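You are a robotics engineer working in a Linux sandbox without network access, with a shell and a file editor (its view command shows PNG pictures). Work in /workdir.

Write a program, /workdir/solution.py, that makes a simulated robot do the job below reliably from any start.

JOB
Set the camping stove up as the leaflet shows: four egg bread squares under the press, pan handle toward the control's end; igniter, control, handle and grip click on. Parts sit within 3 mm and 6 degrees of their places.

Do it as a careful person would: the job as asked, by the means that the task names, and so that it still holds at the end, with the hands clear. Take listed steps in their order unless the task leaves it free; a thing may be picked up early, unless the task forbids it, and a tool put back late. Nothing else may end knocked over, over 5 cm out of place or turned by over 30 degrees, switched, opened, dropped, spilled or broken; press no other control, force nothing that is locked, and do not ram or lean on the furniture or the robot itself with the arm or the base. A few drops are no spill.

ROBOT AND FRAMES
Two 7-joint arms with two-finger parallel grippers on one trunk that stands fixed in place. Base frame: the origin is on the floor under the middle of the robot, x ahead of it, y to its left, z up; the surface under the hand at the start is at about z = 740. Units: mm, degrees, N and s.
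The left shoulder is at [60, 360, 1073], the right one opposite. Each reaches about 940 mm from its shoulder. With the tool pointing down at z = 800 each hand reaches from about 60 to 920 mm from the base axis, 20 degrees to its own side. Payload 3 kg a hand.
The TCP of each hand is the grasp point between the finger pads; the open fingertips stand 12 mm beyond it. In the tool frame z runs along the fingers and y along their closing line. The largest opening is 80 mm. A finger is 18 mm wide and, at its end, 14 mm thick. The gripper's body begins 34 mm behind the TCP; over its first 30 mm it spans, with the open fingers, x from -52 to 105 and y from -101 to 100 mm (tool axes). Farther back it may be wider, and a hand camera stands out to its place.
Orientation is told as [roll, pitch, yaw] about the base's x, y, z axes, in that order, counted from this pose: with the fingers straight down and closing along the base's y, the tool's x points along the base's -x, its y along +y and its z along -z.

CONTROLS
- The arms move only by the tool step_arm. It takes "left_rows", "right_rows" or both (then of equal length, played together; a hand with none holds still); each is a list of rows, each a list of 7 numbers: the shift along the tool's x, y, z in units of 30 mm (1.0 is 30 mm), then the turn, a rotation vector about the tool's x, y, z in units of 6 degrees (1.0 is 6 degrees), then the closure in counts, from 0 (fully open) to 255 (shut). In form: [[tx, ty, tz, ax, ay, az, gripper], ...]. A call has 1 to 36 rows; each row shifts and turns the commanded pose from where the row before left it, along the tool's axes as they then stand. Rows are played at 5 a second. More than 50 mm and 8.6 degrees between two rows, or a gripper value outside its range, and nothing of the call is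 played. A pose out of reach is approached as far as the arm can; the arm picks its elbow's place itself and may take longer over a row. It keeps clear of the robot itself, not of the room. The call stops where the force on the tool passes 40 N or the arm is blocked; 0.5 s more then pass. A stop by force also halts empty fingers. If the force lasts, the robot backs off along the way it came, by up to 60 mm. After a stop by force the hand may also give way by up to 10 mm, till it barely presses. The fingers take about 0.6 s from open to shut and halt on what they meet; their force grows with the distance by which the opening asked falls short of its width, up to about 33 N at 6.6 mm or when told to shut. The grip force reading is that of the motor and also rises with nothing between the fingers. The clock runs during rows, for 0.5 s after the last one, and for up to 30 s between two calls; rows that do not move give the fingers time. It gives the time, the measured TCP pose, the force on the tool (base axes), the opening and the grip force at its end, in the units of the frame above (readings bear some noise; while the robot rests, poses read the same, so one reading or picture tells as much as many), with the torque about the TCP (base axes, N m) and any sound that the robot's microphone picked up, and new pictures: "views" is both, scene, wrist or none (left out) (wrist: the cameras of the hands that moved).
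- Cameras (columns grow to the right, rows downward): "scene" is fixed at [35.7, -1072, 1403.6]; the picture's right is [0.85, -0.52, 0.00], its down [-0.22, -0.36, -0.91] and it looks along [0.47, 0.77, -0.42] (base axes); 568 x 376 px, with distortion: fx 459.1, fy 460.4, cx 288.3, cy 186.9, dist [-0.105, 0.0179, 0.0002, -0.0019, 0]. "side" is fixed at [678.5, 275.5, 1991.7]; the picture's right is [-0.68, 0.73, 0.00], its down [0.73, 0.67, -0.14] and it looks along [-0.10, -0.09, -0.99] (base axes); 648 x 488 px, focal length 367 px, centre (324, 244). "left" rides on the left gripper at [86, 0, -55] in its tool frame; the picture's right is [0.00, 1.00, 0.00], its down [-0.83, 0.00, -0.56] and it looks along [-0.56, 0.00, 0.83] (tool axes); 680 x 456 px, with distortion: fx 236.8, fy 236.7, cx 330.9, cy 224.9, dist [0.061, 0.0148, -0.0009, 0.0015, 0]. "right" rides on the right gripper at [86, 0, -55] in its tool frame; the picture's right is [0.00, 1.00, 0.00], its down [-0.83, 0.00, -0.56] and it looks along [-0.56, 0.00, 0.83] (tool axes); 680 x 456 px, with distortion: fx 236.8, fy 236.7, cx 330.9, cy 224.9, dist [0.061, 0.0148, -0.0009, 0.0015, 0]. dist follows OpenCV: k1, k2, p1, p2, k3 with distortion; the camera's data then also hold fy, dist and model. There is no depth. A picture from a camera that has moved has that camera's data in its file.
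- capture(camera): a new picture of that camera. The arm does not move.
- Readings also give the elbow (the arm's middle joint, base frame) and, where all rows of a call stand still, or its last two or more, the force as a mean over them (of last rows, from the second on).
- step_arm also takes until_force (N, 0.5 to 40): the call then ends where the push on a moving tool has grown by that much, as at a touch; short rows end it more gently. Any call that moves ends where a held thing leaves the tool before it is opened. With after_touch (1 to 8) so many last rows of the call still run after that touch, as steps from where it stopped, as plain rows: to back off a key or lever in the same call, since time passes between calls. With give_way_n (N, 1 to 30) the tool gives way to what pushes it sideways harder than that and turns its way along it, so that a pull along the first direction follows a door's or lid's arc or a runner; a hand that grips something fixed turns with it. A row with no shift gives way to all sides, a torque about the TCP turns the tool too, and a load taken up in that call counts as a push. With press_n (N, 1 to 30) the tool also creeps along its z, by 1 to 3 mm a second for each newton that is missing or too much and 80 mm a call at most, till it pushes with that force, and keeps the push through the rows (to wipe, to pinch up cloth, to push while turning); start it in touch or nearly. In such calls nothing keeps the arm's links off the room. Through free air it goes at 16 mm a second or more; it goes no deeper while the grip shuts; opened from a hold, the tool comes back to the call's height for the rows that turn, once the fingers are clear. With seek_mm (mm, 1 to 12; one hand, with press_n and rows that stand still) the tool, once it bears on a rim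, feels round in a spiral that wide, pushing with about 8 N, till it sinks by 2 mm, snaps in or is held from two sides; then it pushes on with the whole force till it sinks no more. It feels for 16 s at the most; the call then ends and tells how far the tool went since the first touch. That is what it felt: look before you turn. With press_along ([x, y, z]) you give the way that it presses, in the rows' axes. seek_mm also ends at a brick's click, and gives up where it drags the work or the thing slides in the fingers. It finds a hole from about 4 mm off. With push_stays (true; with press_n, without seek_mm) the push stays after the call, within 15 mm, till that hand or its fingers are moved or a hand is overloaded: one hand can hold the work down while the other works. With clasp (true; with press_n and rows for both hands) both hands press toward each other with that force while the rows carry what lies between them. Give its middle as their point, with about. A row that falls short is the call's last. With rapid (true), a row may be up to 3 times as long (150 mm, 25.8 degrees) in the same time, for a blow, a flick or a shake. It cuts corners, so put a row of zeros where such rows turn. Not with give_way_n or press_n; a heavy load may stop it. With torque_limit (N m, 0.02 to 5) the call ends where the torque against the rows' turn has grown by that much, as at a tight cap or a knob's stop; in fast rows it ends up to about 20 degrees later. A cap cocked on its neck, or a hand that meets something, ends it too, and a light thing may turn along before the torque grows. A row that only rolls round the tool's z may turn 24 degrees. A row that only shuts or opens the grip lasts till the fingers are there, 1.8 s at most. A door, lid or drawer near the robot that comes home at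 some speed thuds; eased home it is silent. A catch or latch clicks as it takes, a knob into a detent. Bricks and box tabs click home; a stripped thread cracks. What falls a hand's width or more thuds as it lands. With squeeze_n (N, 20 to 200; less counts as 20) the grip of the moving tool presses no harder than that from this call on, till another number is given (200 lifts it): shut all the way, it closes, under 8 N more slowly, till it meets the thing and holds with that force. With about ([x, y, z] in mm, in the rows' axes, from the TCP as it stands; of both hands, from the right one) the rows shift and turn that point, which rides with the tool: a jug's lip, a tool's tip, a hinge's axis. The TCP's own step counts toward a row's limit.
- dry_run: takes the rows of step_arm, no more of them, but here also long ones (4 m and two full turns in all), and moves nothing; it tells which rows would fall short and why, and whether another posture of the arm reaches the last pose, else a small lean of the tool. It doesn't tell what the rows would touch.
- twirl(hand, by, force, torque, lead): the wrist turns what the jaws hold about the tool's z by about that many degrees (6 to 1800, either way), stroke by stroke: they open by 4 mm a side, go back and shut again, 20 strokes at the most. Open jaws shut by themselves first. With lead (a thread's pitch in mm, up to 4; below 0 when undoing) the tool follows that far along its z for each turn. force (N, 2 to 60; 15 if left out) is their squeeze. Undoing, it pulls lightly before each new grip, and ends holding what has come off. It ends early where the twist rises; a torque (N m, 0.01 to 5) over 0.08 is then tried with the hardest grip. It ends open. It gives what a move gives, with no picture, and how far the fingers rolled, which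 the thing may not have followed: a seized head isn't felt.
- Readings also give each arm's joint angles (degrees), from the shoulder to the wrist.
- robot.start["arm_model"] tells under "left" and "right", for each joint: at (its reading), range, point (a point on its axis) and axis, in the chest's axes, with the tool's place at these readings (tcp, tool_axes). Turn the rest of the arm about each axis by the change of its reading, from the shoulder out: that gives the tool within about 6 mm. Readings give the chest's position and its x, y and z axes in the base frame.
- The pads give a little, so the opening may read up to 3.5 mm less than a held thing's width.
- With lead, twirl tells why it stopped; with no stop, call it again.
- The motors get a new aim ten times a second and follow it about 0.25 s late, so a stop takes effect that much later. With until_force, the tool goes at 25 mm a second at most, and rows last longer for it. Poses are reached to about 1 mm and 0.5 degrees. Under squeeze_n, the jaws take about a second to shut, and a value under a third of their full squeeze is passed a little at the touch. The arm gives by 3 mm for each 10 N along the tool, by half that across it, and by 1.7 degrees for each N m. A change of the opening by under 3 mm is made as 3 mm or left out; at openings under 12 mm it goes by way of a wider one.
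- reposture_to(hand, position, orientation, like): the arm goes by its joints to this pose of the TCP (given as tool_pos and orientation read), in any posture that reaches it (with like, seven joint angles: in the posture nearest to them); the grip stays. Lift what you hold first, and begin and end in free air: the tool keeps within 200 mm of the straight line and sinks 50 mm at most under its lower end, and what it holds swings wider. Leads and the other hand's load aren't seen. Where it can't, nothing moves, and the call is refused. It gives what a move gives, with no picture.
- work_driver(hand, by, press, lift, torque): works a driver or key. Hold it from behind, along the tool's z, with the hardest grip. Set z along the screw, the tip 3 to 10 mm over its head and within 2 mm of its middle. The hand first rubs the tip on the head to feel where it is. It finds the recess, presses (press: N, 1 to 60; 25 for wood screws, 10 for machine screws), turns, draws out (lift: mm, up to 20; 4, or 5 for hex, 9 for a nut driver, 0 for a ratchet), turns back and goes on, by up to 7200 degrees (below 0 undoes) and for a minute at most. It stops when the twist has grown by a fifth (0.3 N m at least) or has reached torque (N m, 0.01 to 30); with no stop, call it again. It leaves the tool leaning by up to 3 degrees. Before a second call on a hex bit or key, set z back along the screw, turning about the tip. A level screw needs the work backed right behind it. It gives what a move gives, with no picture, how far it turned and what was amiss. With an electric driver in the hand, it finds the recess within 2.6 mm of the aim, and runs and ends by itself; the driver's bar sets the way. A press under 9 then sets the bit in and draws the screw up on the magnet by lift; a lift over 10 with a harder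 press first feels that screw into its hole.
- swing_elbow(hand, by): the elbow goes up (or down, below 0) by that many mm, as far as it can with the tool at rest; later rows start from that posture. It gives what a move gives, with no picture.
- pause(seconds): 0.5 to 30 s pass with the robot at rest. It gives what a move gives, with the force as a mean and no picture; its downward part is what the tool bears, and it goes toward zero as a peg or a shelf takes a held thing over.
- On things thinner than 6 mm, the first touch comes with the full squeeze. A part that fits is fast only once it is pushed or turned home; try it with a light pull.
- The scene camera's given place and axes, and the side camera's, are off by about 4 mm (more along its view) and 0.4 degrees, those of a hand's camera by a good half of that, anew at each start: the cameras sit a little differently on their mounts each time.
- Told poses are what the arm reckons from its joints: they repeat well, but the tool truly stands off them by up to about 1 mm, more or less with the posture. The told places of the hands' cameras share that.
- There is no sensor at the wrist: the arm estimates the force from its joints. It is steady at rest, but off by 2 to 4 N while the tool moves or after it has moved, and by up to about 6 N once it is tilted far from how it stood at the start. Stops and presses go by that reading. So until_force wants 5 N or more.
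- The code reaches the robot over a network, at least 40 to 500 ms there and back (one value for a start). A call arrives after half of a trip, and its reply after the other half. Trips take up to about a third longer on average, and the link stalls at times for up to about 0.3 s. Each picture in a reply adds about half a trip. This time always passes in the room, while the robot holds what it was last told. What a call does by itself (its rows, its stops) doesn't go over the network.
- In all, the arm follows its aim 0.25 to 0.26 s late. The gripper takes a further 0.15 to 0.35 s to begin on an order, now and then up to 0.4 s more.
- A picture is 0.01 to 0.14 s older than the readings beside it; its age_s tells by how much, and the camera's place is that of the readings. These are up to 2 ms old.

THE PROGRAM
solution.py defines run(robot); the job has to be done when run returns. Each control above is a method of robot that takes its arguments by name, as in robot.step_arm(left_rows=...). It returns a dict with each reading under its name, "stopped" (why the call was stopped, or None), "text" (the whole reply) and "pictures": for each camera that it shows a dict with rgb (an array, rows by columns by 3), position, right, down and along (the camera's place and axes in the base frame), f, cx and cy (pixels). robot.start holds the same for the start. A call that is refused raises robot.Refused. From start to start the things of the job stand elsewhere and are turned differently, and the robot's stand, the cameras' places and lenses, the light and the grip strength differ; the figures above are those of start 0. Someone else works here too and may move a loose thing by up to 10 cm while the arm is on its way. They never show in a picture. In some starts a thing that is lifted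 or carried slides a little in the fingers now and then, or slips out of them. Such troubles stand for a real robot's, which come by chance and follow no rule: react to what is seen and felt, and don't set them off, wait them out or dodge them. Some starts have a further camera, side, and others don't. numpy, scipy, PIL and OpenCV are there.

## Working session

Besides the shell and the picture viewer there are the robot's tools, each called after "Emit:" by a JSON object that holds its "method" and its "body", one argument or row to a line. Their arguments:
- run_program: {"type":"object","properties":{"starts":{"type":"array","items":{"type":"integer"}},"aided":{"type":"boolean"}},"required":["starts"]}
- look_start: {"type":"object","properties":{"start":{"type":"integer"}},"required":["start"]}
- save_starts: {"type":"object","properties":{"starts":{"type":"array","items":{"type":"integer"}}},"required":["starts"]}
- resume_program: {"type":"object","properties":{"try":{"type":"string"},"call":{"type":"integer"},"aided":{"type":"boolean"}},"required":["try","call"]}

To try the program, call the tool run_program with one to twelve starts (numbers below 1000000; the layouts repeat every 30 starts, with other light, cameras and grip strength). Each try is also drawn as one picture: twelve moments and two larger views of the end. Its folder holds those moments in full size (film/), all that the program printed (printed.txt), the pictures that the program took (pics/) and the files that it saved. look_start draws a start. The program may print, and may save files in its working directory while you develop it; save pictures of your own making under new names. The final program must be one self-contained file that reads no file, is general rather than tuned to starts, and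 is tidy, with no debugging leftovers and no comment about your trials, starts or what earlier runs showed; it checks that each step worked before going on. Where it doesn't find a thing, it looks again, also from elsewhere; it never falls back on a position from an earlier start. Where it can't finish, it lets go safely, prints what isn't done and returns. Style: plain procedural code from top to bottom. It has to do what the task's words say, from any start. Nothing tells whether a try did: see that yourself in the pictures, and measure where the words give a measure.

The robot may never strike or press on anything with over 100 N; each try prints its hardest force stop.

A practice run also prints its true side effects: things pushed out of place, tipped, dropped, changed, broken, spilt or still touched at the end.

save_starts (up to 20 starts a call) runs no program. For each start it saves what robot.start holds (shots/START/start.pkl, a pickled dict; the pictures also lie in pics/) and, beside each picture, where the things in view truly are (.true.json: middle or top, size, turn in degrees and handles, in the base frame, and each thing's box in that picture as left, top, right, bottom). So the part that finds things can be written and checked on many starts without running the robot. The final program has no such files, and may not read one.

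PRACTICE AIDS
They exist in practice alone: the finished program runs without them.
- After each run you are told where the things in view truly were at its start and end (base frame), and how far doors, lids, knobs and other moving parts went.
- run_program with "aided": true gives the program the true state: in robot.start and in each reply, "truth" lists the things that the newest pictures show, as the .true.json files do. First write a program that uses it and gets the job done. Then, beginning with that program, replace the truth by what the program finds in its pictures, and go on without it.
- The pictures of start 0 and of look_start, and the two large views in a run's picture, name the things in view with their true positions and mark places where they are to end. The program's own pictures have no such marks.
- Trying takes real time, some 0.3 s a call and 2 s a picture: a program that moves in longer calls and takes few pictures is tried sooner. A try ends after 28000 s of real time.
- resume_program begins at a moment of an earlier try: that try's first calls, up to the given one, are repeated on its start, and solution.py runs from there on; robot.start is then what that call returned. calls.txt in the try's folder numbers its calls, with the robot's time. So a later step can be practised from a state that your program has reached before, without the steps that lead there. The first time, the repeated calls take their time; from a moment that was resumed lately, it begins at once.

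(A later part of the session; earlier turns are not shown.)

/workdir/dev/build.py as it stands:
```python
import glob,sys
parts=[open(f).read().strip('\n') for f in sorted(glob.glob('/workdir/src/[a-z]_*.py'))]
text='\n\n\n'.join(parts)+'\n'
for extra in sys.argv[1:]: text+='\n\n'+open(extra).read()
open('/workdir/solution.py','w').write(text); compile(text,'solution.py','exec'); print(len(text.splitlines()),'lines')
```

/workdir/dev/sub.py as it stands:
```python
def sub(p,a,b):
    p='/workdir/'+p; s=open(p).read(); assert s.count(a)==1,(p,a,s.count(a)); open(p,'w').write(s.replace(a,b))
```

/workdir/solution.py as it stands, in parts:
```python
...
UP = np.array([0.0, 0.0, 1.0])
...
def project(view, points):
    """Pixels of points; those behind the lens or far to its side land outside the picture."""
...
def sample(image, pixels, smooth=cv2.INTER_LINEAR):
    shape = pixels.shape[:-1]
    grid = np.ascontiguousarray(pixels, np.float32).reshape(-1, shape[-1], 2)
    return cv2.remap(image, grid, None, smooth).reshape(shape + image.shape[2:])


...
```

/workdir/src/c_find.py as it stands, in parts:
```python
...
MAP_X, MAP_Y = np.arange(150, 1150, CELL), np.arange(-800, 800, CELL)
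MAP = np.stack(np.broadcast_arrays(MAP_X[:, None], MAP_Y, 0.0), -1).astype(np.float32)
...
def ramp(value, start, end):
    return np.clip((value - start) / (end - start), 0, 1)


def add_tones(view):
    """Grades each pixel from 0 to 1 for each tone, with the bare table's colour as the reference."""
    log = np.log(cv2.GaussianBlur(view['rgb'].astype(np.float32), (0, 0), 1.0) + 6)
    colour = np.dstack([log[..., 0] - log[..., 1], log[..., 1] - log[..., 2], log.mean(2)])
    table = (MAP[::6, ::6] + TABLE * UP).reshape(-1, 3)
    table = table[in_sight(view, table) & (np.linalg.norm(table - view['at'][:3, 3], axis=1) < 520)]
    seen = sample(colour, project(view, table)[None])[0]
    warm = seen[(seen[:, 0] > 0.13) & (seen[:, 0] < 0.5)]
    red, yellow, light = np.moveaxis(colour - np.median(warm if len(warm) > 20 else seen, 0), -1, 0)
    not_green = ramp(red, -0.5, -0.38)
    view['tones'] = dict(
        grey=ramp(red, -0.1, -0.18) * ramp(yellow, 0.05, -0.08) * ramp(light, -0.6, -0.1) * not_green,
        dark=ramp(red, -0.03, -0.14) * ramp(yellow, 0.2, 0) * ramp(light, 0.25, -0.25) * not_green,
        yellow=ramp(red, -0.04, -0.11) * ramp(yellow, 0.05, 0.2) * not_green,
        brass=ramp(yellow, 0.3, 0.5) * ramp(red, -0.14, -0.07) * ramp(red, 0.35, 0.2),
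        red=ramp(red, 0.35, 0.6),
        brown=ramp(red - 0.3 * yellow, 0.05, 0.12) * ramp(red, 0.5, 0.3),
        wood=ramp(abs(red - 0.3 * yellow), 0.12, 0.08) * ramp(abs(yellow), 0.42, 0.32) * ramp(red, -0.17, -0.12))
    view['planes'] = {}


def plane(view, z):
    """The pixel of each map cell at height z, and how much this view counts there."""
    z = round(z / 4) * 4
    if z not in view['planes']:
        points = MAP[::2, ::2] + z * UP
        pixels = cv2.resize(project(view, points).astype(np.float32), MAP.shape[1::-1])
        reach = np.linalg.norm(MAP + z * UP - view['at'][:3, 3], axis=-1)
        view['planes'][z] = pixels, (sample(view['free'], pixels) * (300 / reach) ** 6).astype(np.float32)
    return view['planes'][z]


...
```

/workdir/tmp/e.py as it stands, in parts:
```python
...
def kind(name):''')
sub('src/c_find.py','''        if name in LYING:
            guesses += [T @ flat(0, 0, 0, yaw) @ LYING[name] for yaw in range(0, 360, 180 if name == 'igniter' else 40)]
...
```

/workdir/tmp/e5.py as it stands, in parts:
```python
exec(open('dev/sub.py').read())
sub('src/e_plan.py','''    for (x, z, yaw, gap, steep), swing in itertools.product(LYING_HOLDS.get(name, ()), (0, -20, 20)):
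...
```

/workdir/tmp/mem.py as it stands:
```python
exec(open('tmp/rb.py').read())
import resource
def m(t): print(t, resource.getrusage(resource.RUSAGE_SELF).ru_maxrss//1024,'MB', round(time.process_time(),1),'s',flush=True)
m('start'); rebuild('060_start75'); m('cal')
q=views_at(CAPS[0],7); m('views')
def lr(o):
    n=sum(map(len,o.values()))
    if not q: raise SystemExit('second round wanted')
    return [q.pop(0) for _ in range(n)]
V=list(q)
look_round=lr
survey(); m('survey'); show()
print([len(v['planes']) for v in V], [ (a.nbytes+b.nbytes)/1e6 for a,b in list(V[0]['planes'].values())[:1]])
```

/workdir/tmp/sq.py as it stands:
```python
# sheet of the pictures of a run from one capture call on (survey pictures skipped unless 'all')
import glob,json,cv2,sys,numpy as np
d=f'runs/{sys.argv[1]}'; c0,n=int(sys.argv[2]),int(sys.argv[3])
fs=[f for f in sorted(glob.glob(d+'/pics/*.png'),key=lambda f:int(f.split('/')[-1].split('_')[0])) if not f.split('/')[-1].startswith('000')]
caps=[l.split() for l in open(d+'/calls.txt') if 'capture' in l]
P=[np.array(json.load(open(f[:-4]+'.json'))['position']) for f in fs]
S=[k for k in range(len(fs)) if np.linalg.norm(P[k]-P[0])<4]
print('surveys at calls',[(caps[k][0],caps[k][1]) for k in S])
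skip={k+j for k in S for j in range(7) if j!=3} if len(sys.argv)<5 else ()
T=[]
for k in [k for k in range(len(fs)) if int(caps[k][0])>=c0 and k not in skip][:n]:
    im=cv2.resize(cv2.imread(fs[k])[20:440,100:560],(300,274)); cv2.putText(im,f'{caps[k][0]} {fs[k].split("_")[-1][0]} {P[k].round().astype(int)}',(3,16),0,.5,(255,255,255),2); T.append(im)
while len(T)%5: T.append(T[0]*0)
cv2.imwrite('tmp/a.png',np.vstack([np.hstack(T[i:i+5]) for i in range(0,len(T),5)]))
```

```bash
cd /workdir; cat src/g_job.py src/h_main.py | head -420
```

```text
# ---------------------------------------------------------------- handling one part

HOVER = 50 * UP
SOCKETS = CLICKS + ('base', 'ring', 'cover')


def approach(name, hand, at_tool, T):
    """Hovers over at_tool and returns the pose of the part, which was at T, as seen from there."""
    travel(hand, moved(at_tool, HOVER))
    view = look(hand)
    seen = measure(name, T, [view])
    if seen is None:
        raise RuntimeError('it is no longer where it was')
    return way_up(name, seen, [view])


def lower(hand, at_tool, force=7, slack=2.0):
    """Goes down to at_tool, feeling its way at the end, and returns how far short of it the tool is.

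    The arm only estimates the force, so a touch more than slack short counts once a further push ends there too.
    """
    short = tool(hand)[2, 3] - at_tool[2, 3]
    move(hand, moved(at_tool, short * UP), moved(at_tool, min(short, 28) * UP), pace=14)
    for _ in range(4):
        move(hand, at_tool, pace=4, until_force=force)
        before, short = short, tool(hand)[2, 3] - at_tool[2, 3]
        if short < slack or short > before - 1.5:
            break
    return short


def downward(hand, inward=0.19):
    """The way to press, in the tool's axes. The arm yields outward under load; inward makes up for that."""
    radial = unit((tool(hand)[:3, 3] - W['shoulder'][hand]) * [1, 1, 0])
    return (unit(-UP - inward * radial) @ tool(hand)[:3, :3]).tolist()


def rise(hand, by=HOVER):
    move(hand, moved(tool(hand), by), pace=14)


def squeeze(hand):
    return W['last'][hand + '_grasp_force']


def pinch_softly(hand, width):
    """Closes on a bread just until the jaws bear on it.

    Jaws that rest a millimetre off the opening asked would not stay there, so their own opening is asked next.
    """
    for attempt in range(8):
        set_gap(hand, width + OPEN_BY)
        set_gap(hand, width)
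        if width - 2.4 < opening(hand) < width + 0.8:
            set_gap(hand, opening(hand) + 0.3)
            if width - 2.8 < opening(hand) < width + 0.8 and (squeeze(hand) > 0.5 or attempt > 2):
                return


def grasp(name, hand, gap):
    """Closes the jaws and tells whether the part is between them."""
    if kind(name) == 'bread':
        pinch_softly(hand, gap - 0.9)
    else:
        set_gap(hand, 0)
    return 0.5 * gap < opening(hand) < gap + 8


def close_on(name, step, source):
    """Grips the part that rests at source, and returns its pose in the tool's frame."""
    hand = step['hand']
    if lower(hand, source @ step['take']) > 2.5:
        raise RuntimeError('the fingers met something on their way down')
    if not grasp(name, hand, step['gap']):
        raise RuntimeError('the jaws did not close on it')
    # The jaws centre it along their closing line only.
    off = (inverse(tool(hand)) @ source - inverse(step['take']))[:3, 3] * [1, 0, 1]
    return moved(inverse(step['hold']), off)


def note_load(name, hand, held, gap, resting_place):
    """Notes how a part sits in the hand, and where the tool can put it down in case of trouble."""
    W['load'] = dict(hand=hand, name=name, held=held, gap=opening(hand), way_out=resting_place @ inverse(held),
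                     squash=min(opening(hand) / (gap + 0.6), 1) if kind(name) == 'bread' else 1)


def take(name, step):
    """Grips a part and lifts it; False if it turns out to lie otherwise than the step was planned for."""
    hand = step['hand']
    get_ready(hand, step['gap'] + OPEN_BY)
    source = approach(name, hand, step['source'] @ step['take'], step['source'])
    if apart(source, step['source']) > 4 or np.linalg.norm((source - step['source'])[:3, :3]) > 0.3:
        W['things'][name] = source
        return False
    held = close_on(name, step, source)
    note_load(name, hand, held, step['gap'], tool(hand) @ held)
    if name == 'handle' and (opening(hand) < 19) != lies(source):
        # Only the jaws tell for sure whether it lies on its side.
        body = carry(tool(hand) @ held, hull(name))
        upright = flat(*carry(tool(hand) @ held, 7.5 * UP)[:2], body[:, 2].min(), heading(source[:3, 0]))
        release(upright if lies(source) else upright @ LYING[name])
        return False
    del W['things'][name]
    rise(hand)
    check_load(look(hand))
    return True


def check_load(view):
    """Makes sure that the part is still in the hand, and measures how it sits there."""
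    load = W['load']
    name, T, at_tool = load['name'], view['tool'] @ load['held'], view['tool']
    wide = radius(name) > 40
    swing = (6, 6, 5) if wide else (0, 0, 0)
    squashed = at_tool @ np.diag([1, load['squash'], 1, 1]) @ load['held']
    firm, firm_support = fit(name, squashed, [view], (4 if wide else 2, 1.2, 1.0, *swing), at_tool)
    slid, slid_support = fit(name, squashed, [view], (12, 1.2, 12, swing[0], 14, swing[2]), at_tool, tries=1500)
    # Little shows of the igniter and the handle, so edges behind them can pass for a slide.
    if slid_support - firm_support > (max(0.15, 0.9 * firm_support) if name in ('igniter', 'handle') else 0.11):
        T = slid @ inverse(squashed) @ T
    elif firm_support > CONVINCING[kind(name)] and wide and name != 'handle':
        T = firm
    shown = max(firm_support, slid_support) > CONVINCING[kind(name)] and (kind(name) != 'bread' or golden(T, view))
    if opening(load['hand']) < 0.5 * load['gap'] or (squeeze(load['hand']) < 0.45 and not shown):
        W['load'] = None
        W['fallen'].add(name)
        raise RuntimeError('it is no longer in the hand')
    if name == 'control':
        T = oriented(name, T, [view])
    load['held'] = inverse(at_tool) @ T
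    return T


def carry_to(target):
    """Carries the load to just over target and returns what the hand's camera sees there."""
    load = W['load']
    travel(load['hand'], moved(target @ inverse(load['held']), HOVER), carry(load['held'], hull(load['name'], 8)))
    view = look(load['hand'])
    check_load(view)
    return view


def set_level(target):
    """The tool's pose that puts the load at target; a round part keeps the turn that it has."""
    load = W['load']
    if not PERIOD[kind(load['name'])] and load['name'] != 'control':
        now = inverse(target) @ tool(load['hand']) @ load['held']
        target = target @ flat(0, 0, 0, heading(now[:3, 0]))
    return target @ inverse(load['held'])


def release(at, gap=None):
    load, W['load'] = W['load'], None
    W['things'][load['name']] = at
    set_gap(load['hand'], gap or load['gap'] + 1.6 * LOOSE_BY)
    rise(load['hand'])


def set_down(target):
    """Sets the load down in the open."""
    name, hand = W['load']['name'], W['load']['hand']
    carry_to(target)
    lower(hand, moved(set_level(target), -(0.5 if kind(name) == 'bread' else 4) * UP), 5, 6)
    release(target)
    seen = measure(name, target, [look(hand)], 12)
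    if seen is None:
        W['fallen'].add(name)
        raise RuntimeError('it did not stay where it was set down')
    W['things'][name] = seen


def hand_over(options):
    """Passes the load to the other hand, which takes it from the far side, and returns where that can set it down."""
    load = W['load']
    name, giver, taker = load['name'], load['hand'], partner(load['hand'])
    step = plan_meeting(load, options)
    if step is None:
        raise RuntimeError('the other hand cannot take it over')
    travel(giver, step['place'], carry(load['held'], hull(name, 8)))
    set_gap(taker, step['gap'] + OPEN_BY)
    end = tool(giver) @ step['offset']
    travel(taker, end @ pose(-STAND_OFF * UP))
    if not move(taker, end, pace=5, until_force=10) and grasp(name, taker, step['gap']):
        note_load(name, taker, inverse(step['hold']), step['gap'], step['target'])
    idle = partner(W['load']['hand'])
    set_gap(idle, opening(idle) + OPEN_BY)
    move(idle, tool(idle) @ pose(-STAND_OFF * UP), pace=10)
    park(idle)
    if idle == taker:
        raise RuntimeError('the other hand did not get hold of it')
    return step['target']


def drag(name, step):
    """Draws a part that is out of the jaws' reach nearer, with a fingertip."""
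    hand, T = step['hand'], W['things'][name]
    back = -20 * step['start'][:3, 2]
    get_ready(hand, step['gap'])
    seen = W['things'][name] = approach(name, hand, moved(step['start'], back), T)
    if apart(seen, T) > 2:
        return
    start = moved(step['start'], (seen - T)[:3, 3])
    if lower(hand, moved(start, back + 2 * UP)) > 2:
        raise RuntimeError('the fingers met something on their way down')
    move(hand, moved(start, 2 * UP), moved(start, -3 * UP), pace=3, until_force=6)
    strokes = int(np.linalg.norm(step['shift']) / 3) + 1
    stroke = np.r_[step['shift'] @ tool(hand)[:3, :3] / 30 / strokes, 0, 0, 0]
    send(hand, [np.zeros(6)] * 6 + [stroke] * strokes, press_n=4 if kind(name) == 'bread' else 7,
         press_along=downward(hand, 0))
    move(hand, moved(tool(hand), 3 * UP + back), moved(tool(hand), HOVER + back), pace=10)
    seen = measure(name, moved(seen, step['shift']), [look(hand)], 15, twists=TWISTS)
    if seen is None:
        W['fallen'].add(name)
        raise RuntimeError('it did not follow the fingers')
    W['things'][name] = seen
# ---------------------------------------------------------------- fitting a part

# Past these parts little shows of what carries them: the changes that count not at all, and in full.
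DOUBT = dict(pan=(1, 2.5), bread=(2.3, 5), press=(1, 2.5))


def sight_carrier(name, view):
    """Measures anew the thing on which a part is centred."""
    carrier, load = SEATS[name][0], W['load']
    known, others = W['things'][carrier], besides(carrier) + ([(name, view['tool'] @ load['held'])] if load else [])
    for slack in (2.5, 10):
        T = measure(carrier, known, [view], slack, others)
        if T is not None:
            change = np.linalg.norm((T - known) * [40, 40, 0, 1])
            trust = ramp(change, *DOUBT[kind(name)]) if kind(name) in DOUBT else 1
            return update(carrier, known + trust * (T - known))
    raise RuntimeError(f'the {carrier} is no longer where it was')


def hold_pan_down(hand, at_tool):
    """The other hand leans on the pan, which the push on its tab would tip."""
    spot, room = brace(hand, at_tool, obstacles(W['things']))
    if room < 7:
        raise RuntimeError('the other hand has no room to hold the pan')
    set_gap(partner(hand), 0)
    travel(partner(hand), moved(spot, HOVER))
    if lower(partner(hand), moved(spot, 3 * UP), 6) > 3:
        raise RuntimeError('the other hand did not reach the floor of the pan')
    move(partner(hand), moved(spot, -1.5 * UP), pace=1.2, until_force=6)
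    rest(partner(hand), 6, press_n=20, press_along=downward(partner(hand)), push_stays=True)


def let_pan_go(hand):
    """Takes the hand off the pan. The arm jerks if it is moved while it still pushes, so it eases off first."""
    rest(hand, 4, press_n=2, press_along=downward(hand))
    rise(hand)
    park(hand)


def push_home(name, hand, at_tool):
    """Lowers a part into its socket, feeling for it if need be, and presses until it clicks if it should."""
    W['clicked'] = False
    if lower(hand, moved(at_tool, -2 * UP), 6, 5.3) > 5.3:
        rest(hand, 3, press_n=12, press_along=downward(hand, 0), seek_mm=5)
    if tool(hand)[2, 3] - at_tool[2, 3] > (6.5 if name in CLICKS else 3.3) and not W['clicked']:
        raise RuntimeError('it did not go into its place')
    for force in (10, 15, 20, 25, 30) if name in CLICKS else ():
        if not W['clicked']:
            rest(hand, 6, press_n=force, press_along=downward(hand))
    if name in CLICKS and not W['clicked']:
        raise RuntimeError('it did not click')


def misfit(name):
    """A part's shift from its seat, in the seat's axes, and its turn."""
    miss = inverse(seat(name)) @ W['things'][name]
    period = 360 if name == 'control' else PERIOD[kind(name)]
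    return miss[:2, 3], wrap(heading(miss[:3, 0]), period) if period else 0.0


def rise_over(T, hand):
    """Takes the camera straight above T, from where the errors of a part's edges cancel."""
    leans = [(yaw, pitch) for yaw in (-90, 90, 0, 180) for pitch in (20, 12, 28)]
    poses = np.array([T @ pose(230 * UP - attitude(*lean) @ LENS, attitude(*lean)) for lean in leans])
    cost = (np.linalg.norm(poses - tool(hand), axis=(1, 2)) + 1000 * (posture(hand, poses)[0] < 5)
            + [400 * (yaw % 180 == 0) + 25 * abs(pitch - 20) for yaw, pitch in leans])
    travel(hand, poses[np.argmin(cost)])


def inspect(name, hand):
    """Measures a part that has been let go of, and what it is centred on."""
    if name in ('pan', 'press'):
        rise_over(W['things'][name], hand)
    view = look(hand)
    sight_carrier(name, view)
    seen = measure(name, W['things'][name], [view])
    if seen is None:
        raise RuntimeError('it is not where it was put')
    update(name, seen)


def reseat(name, aim):
    """Lifts a part by a hair, sets it down at aim and returns the hand that did it."""
    T = W['things'][name]
    turned = variants(name, aim if PERIOD[name] else pose(aim[:3, 3], T[:3, :3]))
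    change = turned[np.argmin(np.linalg.norm(turned - T, axis=(1, 2)))] @ inverse(T)
    held_by = 'grip' if name == 'press' and 'grip' in W['fitted'] else name
    step = plan(held_by, W['things'], change @ W['things'][held_by])
    if step is None or not step['final']:
        raise RuntimeError('no hand can get at it')
    hand, start = step['hand'], step['source'] @ step['take']
    get_ready(hand, step['gap'] + OPEN_BY)
    travel(hand, moved(start, HOVER))
    end = change @ step['source'] @ inverse(close_on(held_by, step, step['source']))
    move(hand, moved(start, 6 * UP), moved(end, 6 * UP), pace=2)
    move(hand, moved(end, -1.5 * UP), pace=2, until_force=6)
    set_gap(hand, opening(hand) + 1.6 * LOOSE_BY)
    update(name, change @ T)
    rise(hand)
    return hand


def nudge(name, hand, outward):
    """Pushes a bread out to its place with one pad, while the other finger hangs outside the pan."""
    place = seat(name)
    along = place[:3, :3] @ outward
    near_face = (carry(inverse(place) @ W['things'][name], hull(name)) @ outward).min()
    end = place[:3, 3] + (39.4 - SHAPES['bread'][0]['a']) * along + 19 * UP
    poses = np.array([pose(end, attitude(heading(along) + yaw, pitch)) for yaw in (-90, 90) for pitch in (0, 10, -10)])
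    joints, links, body, _ = rooms(hand, poses, obstacles(W['things']), finger_points(80, 80)).T
    cost = np.linalg.norm(poses[:, :3, :3] - tool(hand)[:3, :3], axis=(1, 2)) + 30 * poses[:, 2, 2]
    cost[(joints < 2) | (links < 0) | (body < 5)] = np.inf
    if not np.isfinite(cost).any():
        raise RuntimeError('the hand has no room to push it into place')
    end = poses[np.argmin(cost)]
    start = moved(end, (near_face + SHAPES['bread'][0]['a'] - 2.5) * along)
    set_gap(hand, 80)
    travel(hand, moved(start, HOVER))
    if lower(hand, start, 5) > 2:
        raise RuntimeError('the fingers met something on their way down')
    move(hand, end, pace=1.5)
    move(hand, moved(end, -3 * along), moved(end, HOVER - 3 * along), pace=10)
    W['things'][name] = moved(W['things'][name], ((place - W['things'][name])[:3, 3] @ along) * along)
    inspect(name, hand)


def draw_back(name, hand):
    """Slides a bread that lies too far out back to its place, with the shut fingers on its top."""
    T, R = W['things'][name], attitude(state_of(hand, tool(hand))[5])
    start = pose(T[:3, 3] + height(name) * UP - fingertip(R, 0), R)
    drag(name, dict(hand=hand, gap=0, start=start, shift=(seat(name) - T)[:3, 3] * [1, 1, 0]))


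def square_bread(name, hand):
    outward = np.sign(SEATS[name][1][:2])
    for attempt in range(6):
        shift, angle = misfit(name)
        axis = np.argmin(shift * outward)
        if np.abs(shift).max() < 8 and ((shift * outward)[axis] < -1 - 0.2 * attempt or abs(angle) > 3):
            nudge(name, hand, np.eye(3)[axis] * outward[axis])
        elif np.linalg.norm(shift) > 1.8 + 0.15 * attempt:
            draw_back(name, hand)
        else:
            return


def sits_within(name, slack, twist):
    shift, angle = misfit(name)
    return np.linalg.norm(shift) < slack and abs(angle) < twist


def square_up(name, slack, twist):
    """Sets a part down anew while it sits off its place, each time allowing for the last miss."""
    allowance = np.zeros(3)
    for attempt in range(3):
        if sits_within(name, slack + 0.2 * attempt, twist * (1 + 0.2 * attempt)):
            return
        inspect(name, reseat(name, seat(name) @ flat(*allowance[:2], 0, allowance[2])))
        allowance -= 0.5 * np.hstack(misfit(name))


def settle(name, hand):
    """Measures a part that rests loose near its place and sets it right. If it then sits well, it counts as fitted."""
    inspect(name, hand)
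    if kind(name) == 'bread':
        square_bread(name, hand)
    elif sits_within(name, 6, 10):
        square_up(name, *dict(press=(1.6, 2), pan=(1.9, 2)).get(name, (2, 3.5)))
    if sits_within(name, 2.6, 5):
        W['fitted'].append(name)


def install(name, step):
    """Puts the load in its place, lets go and checks how it sits."""
    hand, part = step['hand'], kind(name)
    offset = inverse(seat(name)) @ step['target']
    if part == 'bread':
        # A finger doesn't fit between a bread in its place and the wall, so it is set down short of it.
        closing = np.abs((offset @ step['hold'])[:3, 1]).round()
        offset = moved(offset, -(0.8 + 3.7 * closing) * np.sign(SEATS[name][1]) * [1, 1, 0])
    sight_carrier(name, carry_to(seat(name) @ offset))
    at_tool = set_level(seat(name) @ offset)
    if part == 'handle':
        hold_pan_down(hand, at_tool)
        view = look(hand)
        check_load(view)
        sight_carrier(name, view)
        at_tool = set_level(seat(name) @ offset)
    if part in SOCKETS:
        push_home(name, hand, at_tool)
    elif lower(hand, moved(at_tool, -(0.3 if part == 'bread' else 3) * UP), 5, 5) > 7:
        raise RuntimeError('it met something on its way down')
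    release(seat(name) @ offset, WIDTH[part] + 4.5 if part == 'bread' else None)
    if part in CLICKS:
        W['fitted'].append(name)
    if part == 'handle':
        let_pan_go(partner(hand))
    if part not in CLICKS:
        settle(name, hand)


# ---------------------------------------------------------------- the job

# The steps that may shift what lies under them: that thing, and the shift and turn that it may have.
RECHECKS = {'handle': ('pan', 1.3, 0.7), 'bread 4': ('pan', 2.2, 1.2), 'grip': ('press', 1.7, 3)}
```

```bash
cd /workdir; cat > tmp/ed.py <<'E'
exec(open('dev/sub.py').read())
sub('src/c_find.py','''ramp(red, -0.17, -0.12))
    view['planes'] = {}
''','''ramp(red, -0.17, -0.12))
''')
sub('src/c_find.py','''    z = round(z / 4) * 4
    if z not in view['planes']:
        points = MAP[::2, ::2] + z * UP
        pixels = cv2.resize(project(view, points).astype(np.float32), MAP.shape[1::-1])
        reach = np.linalg.norm(MAP + z * UP - view['at'][:3, 3], axis=-1)
        view['planes'][z] = pixels, (sample(view['free'], pixels) * (300 / reach) ** 6).astype(np.float32)
    return view['planes'][z]
''','''    z, eye = round(z / 4) * 4, view['at'][:3, 3]
    pixels = cv2.resize(project(view, MAP[::2, ::2] + z * UP).astype(np.float32), MAP.shape[1::-1])
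    nearness = 300 ** 2 / ((MAP_X[:, None] - eye[0]) ** 2 + (MAP_Y - eye[1]) ** 2 + (z - eye[2]) ** 2)
    return pixels, (sample(view['free'], pixels) * nearness ** 3).astype(np.float32)
''')
E
python3 tmp/ed.py; grep -n planes src/*.py; sed -i '$d' tmp/mem.py; python3 tmp/mem.py; python3 dev/build.py; wc -l solution.py
```

```text
start 88 MB 0.5 s
cal 151 MB 0.7 s
views 216 MB 0.9 s
survey 248 MB 10.4 s
stove [633. -40. 740.] y-90 t0; pan [545. 219. 740.] y-90 t0; bowl [609. 425. 740.] y0 t0; press [906. 205. 740.] y1 t0; stand [826. 417. 740.] y85 t0; bread 1 [778. -56. 740.] y-0 t0; bread 2 [789.  20. 740.] y75 t0; bread 3 [ 798. -177.  740.] y-3 t0; bread 4 [756. 142. 740.] y70 t0; grip [ 723. -225.  740.] y0 t0; ring [ 646. -262.  740.] y0 t0; base [461.  13. 740.] y0 t0; cover [ 787. -342.  740.] y0 t0; control [ 567. -235.  740.] y-168 t0; handle [ 387. -237.  740.] y9 t0; igniter [ 461. -304.  747.] y142 t90
2073 lines
2073 solution.py
```

```bash
cd /workdir; cp solution.py keep/solution061.py; cp -r src keep/src061
```

```text
(no output)
```

Emit:
{"method": "run_program", "body": {
  "starts": [105,117,107,125,132,133]
}}

```text
start 105: the program ran to its end; ended at 979 s after 425 calls; force stops 0; side effects: none; picture: runs/061_start105/film.png
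truly, at the start (base frame, mm): camping stove middle [642.0, -40.0, 778.0], turned -90.0 degrees; drip bowl middle [610.0, 426.0, 747.0], turned -9.0 degrees; burner base middle [462.0, 14.0, 751.0], turned -106.0 degrees; flame ring middle [647.0, -262.0, 745.0], turned -69.0 degrees; flame cover middle [789.0, -343.0, 747.0], turned 101.0 degrees; pot stand middle [828.0, 417.0, 763.0], turned -94.0 degrees; griddle pan middle [546.0, 203.0, 756.0], turned -90.0 degrees; egg bread square middle [757.0, 142.0, 749.0], turned -110.0 degrees; egg bread square middle [791.0, 20.0, 749.0], turned -105.0 degrees; egg bread square middle [780.0, -56.0, 749.0], turned -90.0 degrees; egg bread square middle [799.0, -177.0, 749.0], turned -93.0 degrees; bread press middle [909.0, 206.0, 757.0], turned -179.0 degrees; igniter middle [453.0, -297.0, 747.0], turned 143.0 degrees; gas control middle [568.0, -235.0, 750.0], turned -168.0 degrees; griddle handle middle [439.0, -228.0, 748.0], turned 9.0 degrees; press grip middle [724.0, -225.0, 753.0], turned -51.0 degrees
truly, at the end (base frame, mm): camping stove middle [642.0, -40.0, 778.0], turned -90.0 degrees; drip bowl middle [610.0, 426.0, 747.0], turned -9.0 degrees; burner base middle [462.0, 14.0, 751.0], turned -106.0 degrees; flame ring middle [647.0, -262.0, 745.0], turned -69.0 degrees; flame cover middle [789.0, -343.0, 747.0], turned 101.0 degrees; pot stand middle [828.0, 417.0, 763.0], turned -94.0 degrees; griddle pan middle [546.0, 203.0, 756.0], turned -90.0 degrees; egg bread square middle [757.0, 142.0, 749.0], turned -110.0 degrees; egg bread square middle [791.0, 20.0, 749.0], turned -105.0 degrees; egg bread square middle [780.0, -56.0, 749.0], turned -90.0 degrees; egg bread square middle [799.0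, -177.0, 749.0], turned -93.0 degrees; bread press middle [909.0, 206.0, 757.0], turned -179.0 degrees; igniter middle [604.0, -3.0, 814.0], turned 72.0 degrees; gas control middle [568.0, -235.0, 750.0], turned -168.0 degrees; griddle handle middle [439.0, -228.0, 748.0], turned 9.0 degrees; press grip middle [724.0, -225.0, 753.0], turned -51.0 degrees
igniter: it is no longer in the hand
igniter: no hand can get at it
igniter: no hand can get at it
igniter: no hand can get at it
igniter: no hand can get at it
igniter: no hand can get at it
igniter: no hand can get at it
Not done: igniter, control, bowl, base, ring, cover, stand, pan, handle, bread 1, bread 2, bread 3, bread 4, press, grip

start 117: the program ran to its end; ended at 1075 s after 554 calls; force stops 0; side effects: none; picture: runs/061_start117/film.png
truly, at the start (base frame, mm): camping stove middle [642.0, -39.0, 778.0], turned -90.0 degrees; drip bowl middle [432.0, 379.0, 747.0], turned -2.0 degrees; burner base middle [712.0, -379.0, 751.0], turned 102.0 degrees; flame ring middle [516.0, -315.0, 745.0], turned 103.0 degrees; flame cover middle [815.0, -368.0, 747.0], turned 155.0 degrees; pot stand middle [859.0, 415.0, 763.0], turned 86.0 degrees; griddle pan middle [641.0, 206.0, 756.0], turned -7.0 degrees; egg bread square middle [789.0, 123.0, 749.0], turned -88.0 degrees; egg bread square middle [463.0, -16.0, 749.0], turned 58.0 degrees; egg bread square middle [571.0, -223.0, 749.0], turned 134.0 degrees; egg bread square middle [790.0, -168.0, 749.0], turned -77.0 degrees; bread press middle [930.0, 221.0, 757.0], turned 57.0 degrees; igniter middle [778.0, -70.0, 747.0], turned 25.0 degrees; gas control middle [662.0, -258.0, 750.0], turned -78.0 degrees; griddle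 handle middle [435.0, -148.0, 748.0], turned 150.0 degrees; press grip middle [726.0, -255.0, 753.0], turned -117.0 degrees
truly, at the end (base frame, mm): camping stove middle [642.0, -39.0, 778.0], turned -90.0 degrees; drip bowl middle [635.0, -9.0, 805.0], turned -98.0 degrees; burner base middle [635.0, -8.0, 813.0], turned 73.0 degrees; flame ring middle [636.0, -9.0, 825.0], turned 118.0 degrees; flame cover middle [635.0, -9.0, 833.0], turned 125.0 degrees; pot stand middle [634.0, -9.0, 824.0], turned 180.0 degrees; griddle pan middle [635.0, -24.0, 864.0], turned -90.0 degrees; egg bread square middle [598.0, 30.0, 861.0], turned -180.0 degrees; egg bread square middle [597.0, -44.0, 861.0], turned 0.0 degrees; egg bread square middle [672.0, -45.0, 861.0], turned -90.0 degrees; egg bread square middle [672.0, 30.0, 861.0], turned -90.0 degrees; bread press middle [635.0, -8.0, 887.0], turned -90.0 degrees; igniter middle [595.0, -9.0, 814.0], turned 94.0 degrees; gas control middle [580.0, -127.0, 809.0], turned -92.0 degrees; griddle handle middle [636.0, -159.0, 878.0], turned -89.0 degrees; press grip middle [635.0, -8.0, 905.0], turned 124.0 degrees
The stove is set up.

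start 107: the program ran to its end; ended at 1040 s after 587 calls; force stops 0; side effects: none; picture: runs/061_start107/film.png
truly, at the start (base frame, mm): camping stove middle [597.0, 72.0, 778.0], turned -91.0 degrees; drip bowl middle [607.0, 546.0, 747.0], turned 164.0 degrees; burner base middle [399.0, -39.0, 751.0], turned -88.0 degrees; flame ring middle [574.0, -117.0, 745.0], turned 117.0 degrees; flame cover middle [720.0, -242.0, 747.0], turned 113.0 degrees; pot stand middle [842.0, 565.0, 763.0], turned 140.0 degrees; griddle pan middle [626.0, 298.0, 756.0], turned 177.0 degrees; egg bread square middle [801.0, 245.0, 749.0], turned -154.0 degrees; egg bread square middle [797.0, 160.0, 749.0], turned -106.0 degrees; egg bread square middle [803.0, 76.0, 749.0], turned -95.0 degrees; egg bread square middle [805.0, 9.0, 749.0], turned -91.0 degrees; bread press middle [878.0, 369.0, 757.0], turned 86.0 degrees; igniter middle [878.0, -203.0, 747.0], turned -105.0 degrees; gas control middle [803.0, -113.0, 750.0], turned 159.0 degrees; griddle handle middle [740.0, -88.0, 748.0], turned 87.0 degrees; press grip middle [824.0, -245.0, 753.0], turned 89.0 degrees
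truly, at the end (base frame, mm): camping stove middle [598.0, 72.0, 778.0], turned -91.0 degrees; drip bowl middle [591.0, 102.0, 805.0], turned 124.0 degrees; burner base middle [592.0, 102.0, 813.0], turned -89.0 degrees; flame ring middle [593.0, 102.0, 825.0], turned -169.0 degrees; flame cover middle [593.0, 103.0, 833.0], turned 112.0 degrees; pot stand middle [593.0, 102.0, 824.0], turned -1.0 degrees; griddle pan middle [593.0, 85.0, 864.0], turned -91.0 degrees; egg bread square middle [556.0, 140.0, 861.0], turned 179.0 degrees; egg bread square middle [630.0, 139.0, 861.0], turned -91.0 degrees; egg bread square middle [629.0, 63.0, 861.0], turned -1.0 degrees; egg bread square middle [554.0, 65.0, 861.0], turned 179.0 degrees; bread press middle [593.0, 102.0, 887.0], turned -91.0 degrees; igniter middle [552.0, 103.0, 814.0], turned 47.0 degrees; gas control middle [535.0, -15.0, 809.0], turned -89.0 degrees; griddle handle middle [590.0, -50.0, 878.0], turned -91.0 degrees; press grip middle [593.0, 102.0, 905.0], turned -62.0 degrees
stand: it is no longer in the hand
The stove is set up.

start 125: the program ran to its end; ended at 938 s after 510 calls; force stops 0; side effects: none; picture: runs/061_start125/film.png
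truly, at the start (base frame, mm): camping stove middle [525.0, 59.0, 778.0], turned 166.0 degrees; drip bowl middle [639.0, 565.0, 747.0], turned -160.0 degrees; burner base middle [498.0, -122.0, 751.0], turned -162.0 degrees; flame ring middle [690.0, -232.0, 745.0], turned 76.0 degrees; flame cover middle [861.0, -281.0, 747.0], turned 91.0 degrees; pot stand middle [906.0, 537.0, 763.0], turned -5.0 degrees; griddle pan middle [645.0, 323.0, 756.0], turned -15.0 degrees; egg bread square middle [725.0, 137.0, 749.0], turned 13.0 degrees; egg bread square middle [802.0, 136.0, 749.0], turned -89.0 degrees; egg bread square middle [810.0, 11.0, 749.0], turned -83.0 degrees; egg bread square middle [729.0, 37.0, 749.0], turned -76.0 degrees; bread press middle [858.0, 356.0, 757.0], turned -100.0 degrees; igniter middle [756.0, -49.0, 747.0], turned 13.0 degrees; gas control middle [865.0, -199.0, 750.0], turned 8.0 degrees; griddle handle middle [738.0, -123.0, 748.0], turned 162.0 degrees; press grip middle [518.0, -203.0, 753.0], turned -106.0 degrees
truly, at the end (base frame, mm): camping stove middle [525.0, 59.0, 778.0], turned 166.0 degrees; drip bowl middle [557.0, 58.0, 805.0], turned -176.0 degrees; burner base middle [556.0, 58.0, 813.0], turned -146.0 degrees; flame ring middle [557.0, 59.0, 825.0], turned 51.0 degrees; flame cover middle [556.0, 59.0, 833.0], turned -13.0 degrees; pot stand middle [556.0, 58.0, 824.0], turned 76.0 degrees; griddle pan middle [539.0, 62.0, 864.0], turned 166.0 degrees; egg bread square middle [529.0, 104.0, 861.0], turned -15.0 degrees; egg bread square middle [601.0, 86.0, 861.0], turned 76.0 degrees; egg bread square middle [509.0, 31.0, 861.0], turned 76.0 degrees; egg bread square middle [582.0, 13.0, 861.0], turned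 -14.0 degrees; bread press middle [555.0, 58.0, 887.0], turned 76.0 degrees; igniter middle [565.0, 97.0, 814.0], turned 141.0 degrees; gas control middle [454.0, 140.0, 809.0], turned 166.0 degrees; griddle handle middle [409.0, 95.0, 878.0], turned 166.0 degrees; press grip middle [555.0, 58.0, 905.0], turned 164.0 degrees
The stove is set up.

start 132: the program ran to its end; ended at 1247 s after 707 calls; force stops 0; side effects: none; picture: runs/061_start132/film.png
truly, at the start (base frame, mm): camping stove middle [642.0, -40.0, 778.0], turned -90.0 degrees; drip bowl middle [590.0, 400.0, 747.0], turned 28.0 degrees; burner base middle [555.0, -328.0, 751.0], turned -101.0 degrees; flame ring middle [379.0, -231.0, 745.0], turned 21.0 degrees; flame cover middle [775.0, -402.0, 747.0], turned 91.0 degrees; pot stand middle [803.0, 435.0, 763.0], turned -6.0 degrees; griddle pan middle [649.0, 179.0, 756.0], turned 1.0 degrees; egg bread square middle [808.0, 73.0, 749.0], turned -79.0 degrees; egg bread square middle [811.0, -8.0, 749.0], turned -94.0 degrees; egg bread square middle [789.0, -108.0, 749.0], turned -95.0 degrees; egg bread square middle [569.0, -215.0, 749.0], turned 34.0 degrees; bread press middle [898.0, 246.0, 757.0], turned -16.0 degrees; igniter middle [708.0, -231.0, 747.0], turned 101.0 degrees; gas control middle [655.0, -226.0, 750.0], turned -122.0 degrees; griddle handle middle [475.0, -182.0, 748.0], turned 105.0 degrees; press grip middle [757.0, -266.0, 753.0], turned 153.0 degrees
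truly, at the end (base frame, mm): camping stove middle [642.0, -40.0, 778.0], turned -90.0 degrees; drip bowl middle [636.0, -11.0, 805.0], turned -29.0 degrees; burner base middle [635.0, -10.0, 813.0], turned 154.0 degrees; flame ring middle [635.0, -10.0, 825.0], turned -23.0 degrees; flame cover middle [636.0, -10.0, 833.0], turned 31.0 degrees; pot stand middle [635.0, -12.0, 824.0], turned 0.0 degrees; griddle pan middle [637.0, -26.0, 864.0], turned -90.0 degrees; egg bread square middle [599.0, -47.0, 861.0], turned -90.0 degrees; egg bread square middle [672.0, -48.0, 861.0], turned 90.0 degrees; egg bread square middle [599.0, 28.0, 861.0], turned 90.0 degrees; egg bread square middle [674.0, 29.0, 861.0], turned 180.0 degrees; bread press middle [636.0, -10.0, 887.0], turned 0.0 degrees; igniter middle [595.0, -10.0, 814.0], turned 64.0 degrees; gas control middle [580.0, -128.0, 809.0], turned -89.0 degrees; griddle handle middle [637.0, -161.0, 878.0], turned -90.0 degrees; press grip middle [636.0, -10.0, 905.0], turned 153.0 degrees
stand: it is no longer in the hand
press: it is no longer where it was
press: the pan is no longer where it was
press: the pan is no longer where it was
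press: the pan is no longer where it was
The stove is set up.

start 133: the program ran to its end; ended at 1193 s after 596 calls; force stops 1, the hardest at 40 N; side effects: none; picture: runs/061_start133/film.png
truly, at the start (base frame, mm): camping stove middle [650.0, 104.0, 778.0], turned -92.0 degrees; drip bowl middle [619.0, 570.0, 747.0], turned -118.0 degrees; burner base middle [436.0, -141.0, 751.0], turned 39.0 degrees; flame ring middle [435.0, 11.0, 745.0], turned 62.0 degrees; flame cover middle [754.0, -165.0, 747.0], turned -3.0 degrees; pot stand middle [843.0, 576.0, 763.0], turned 74.0 degrees; griddle pan middle [618.0, 342.0, 756.0], turned -90.0 degrees; egg bread square middle [807.0, 173.0, 749.0], turned -81.0 degrees; egg bread square middle [460.0, 100.0, 749.0], turned -56.0 degrees; egg bread square middle [792.0, 102.0, 749.0], turned -95.0 degrees; egg bread square middle [603.0, -148.0, 749.0], turned 19.0 degrees; bread press middle [857.0, 384.0, 757.0], turned 89.0 degrees; igniter middle [545.0, -157.0, 747.0], turned -94.0 degrees; gas control middle [579.0, -53.0, 750.0], turned 10.0 degrees; griddle handle middle [690.0, -79.0, 748.0], turned -9.0 degrees; press grip middle [711.0, -250.0, 753.0], turned -13.0 degrees
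truly, at the end (base frame, mm): camping stove middle [650.0, 104.0, 778.0], turned -92.0 degrees; drip bowl middle [644.0, 134.0, 805.0], turned -151.0 degrees; burner base middle [644.0, 134.0, 813.0], turned 113.0 degrees; flame ring middle [645.0, 135.0, 825.0], turned 80.0 degrees; flame cover middle [644.0, 135.0, 833.0], turned 145.0 degrees; pot stand middle [645.0, 134.0, 824.0], turned -2.0 degrees; griddle pan middle [643.0, 118.0, 864.0], turned -91.0 degrees; egg bread square middle [679.0, 97.0, 861.0], turned 179.0 degrees; egg bread square middle [605.0, 99.0, 861.0], turned -1.0 degrees; egg bread square middle [681.0, 171.0, 861.0], turned 89.0 degrees; egg bread square middle [608.0, 173.0, 861.0], turned 89.0 degrees; bread press middle [643.0, 134.0, 887.0], turned 179.0 degrees; igniter middle [604.0, 136.0, 814.0], turned 99.0 degrees; gas control middle [585.0, 18.0, 809.0], turned -92.0 degrees; griddle handle middle [640.0, -17.0, 878.0], turned -91.0 degrees; press grip middle [643.0, 134.0, 905.0], turned -179.0 degrees
stand: it is no longer in the hand
The stove is set up.
```

View /workdir/runs/061_start105/film.png

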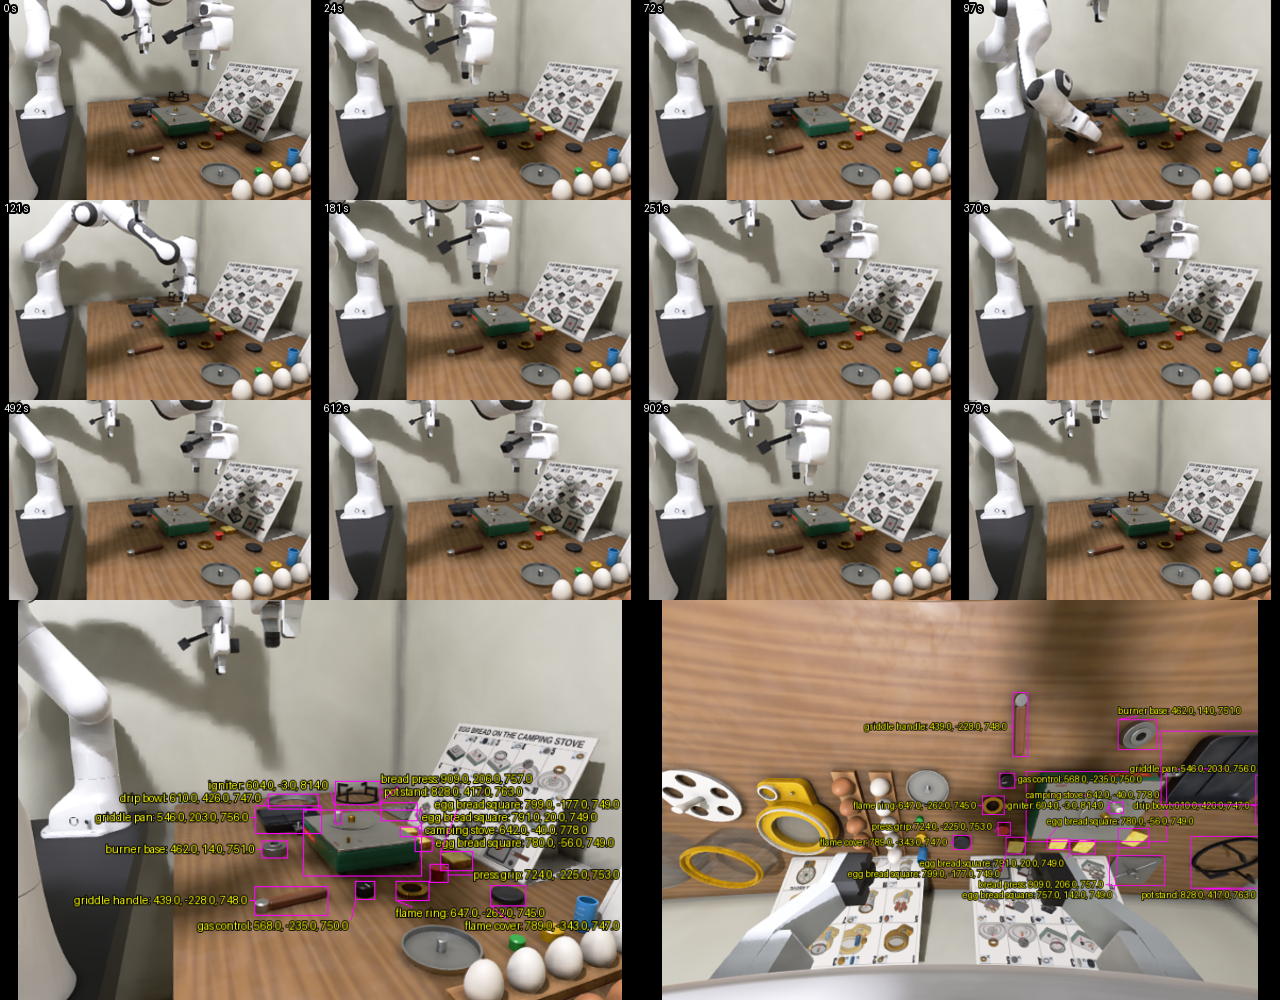

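```bash
cd /workdir; python3 tmp/sq.py 061_start105 22 15; sed -n 45,85p runs/061_start105/calls.txt | tr '\n' ';'
```

```text
surveys at calls [('5', '7.5'), ('84', '139.8'), ('136', '262.4'), ('184', '381.1'), ('233', '502.8'), ('282', '624.3'), ('332', '746.3'), ('380', '865.1')]
45 82.5 s step_arm;46 85.2 s step_arm;47 86.3 s reposture_to;48 89.0 s step_arm;49 90.2 s reposture_to;50 92.6 s step_arm;51 92.7 s capture;52 94.2 s step_arm;53 96.5 s step_arm;54 97.8 s step_arm;55 99.3 s step_arm;56 99.4 s capture;57 102.2 s step_arm;58 104.8 s step_arm;59 106.0 s swing_elbow;60 106.1 s capture;61 107.6 s step_arm;62 109.9 s step_arm;63 110.9 s step_arm;64 112.5 s step_arm;65 112.5 s capture;66 113.9 s step_arm;67 116.3 s step_arm;68 118.5 s step_arm;69 119.7 s swing_elbow;70 119.7 s capture;71 121.2 s step_arm;72 123.4 s step_arm;73 125.0 s step_arm;74 126.6 s step_arm;75 126.7 s capture;76 128.8 s step_arm;77 130.2 s step_arm;78 130.3 s capture;79 131.5 s step_arm;80 133.1 s step_arm;81 134.7 s step_arm;82 137.3 s step_arm;83 139.7 s step_arm;84 139.8 s capture;85 142.3 s step_arm;
```

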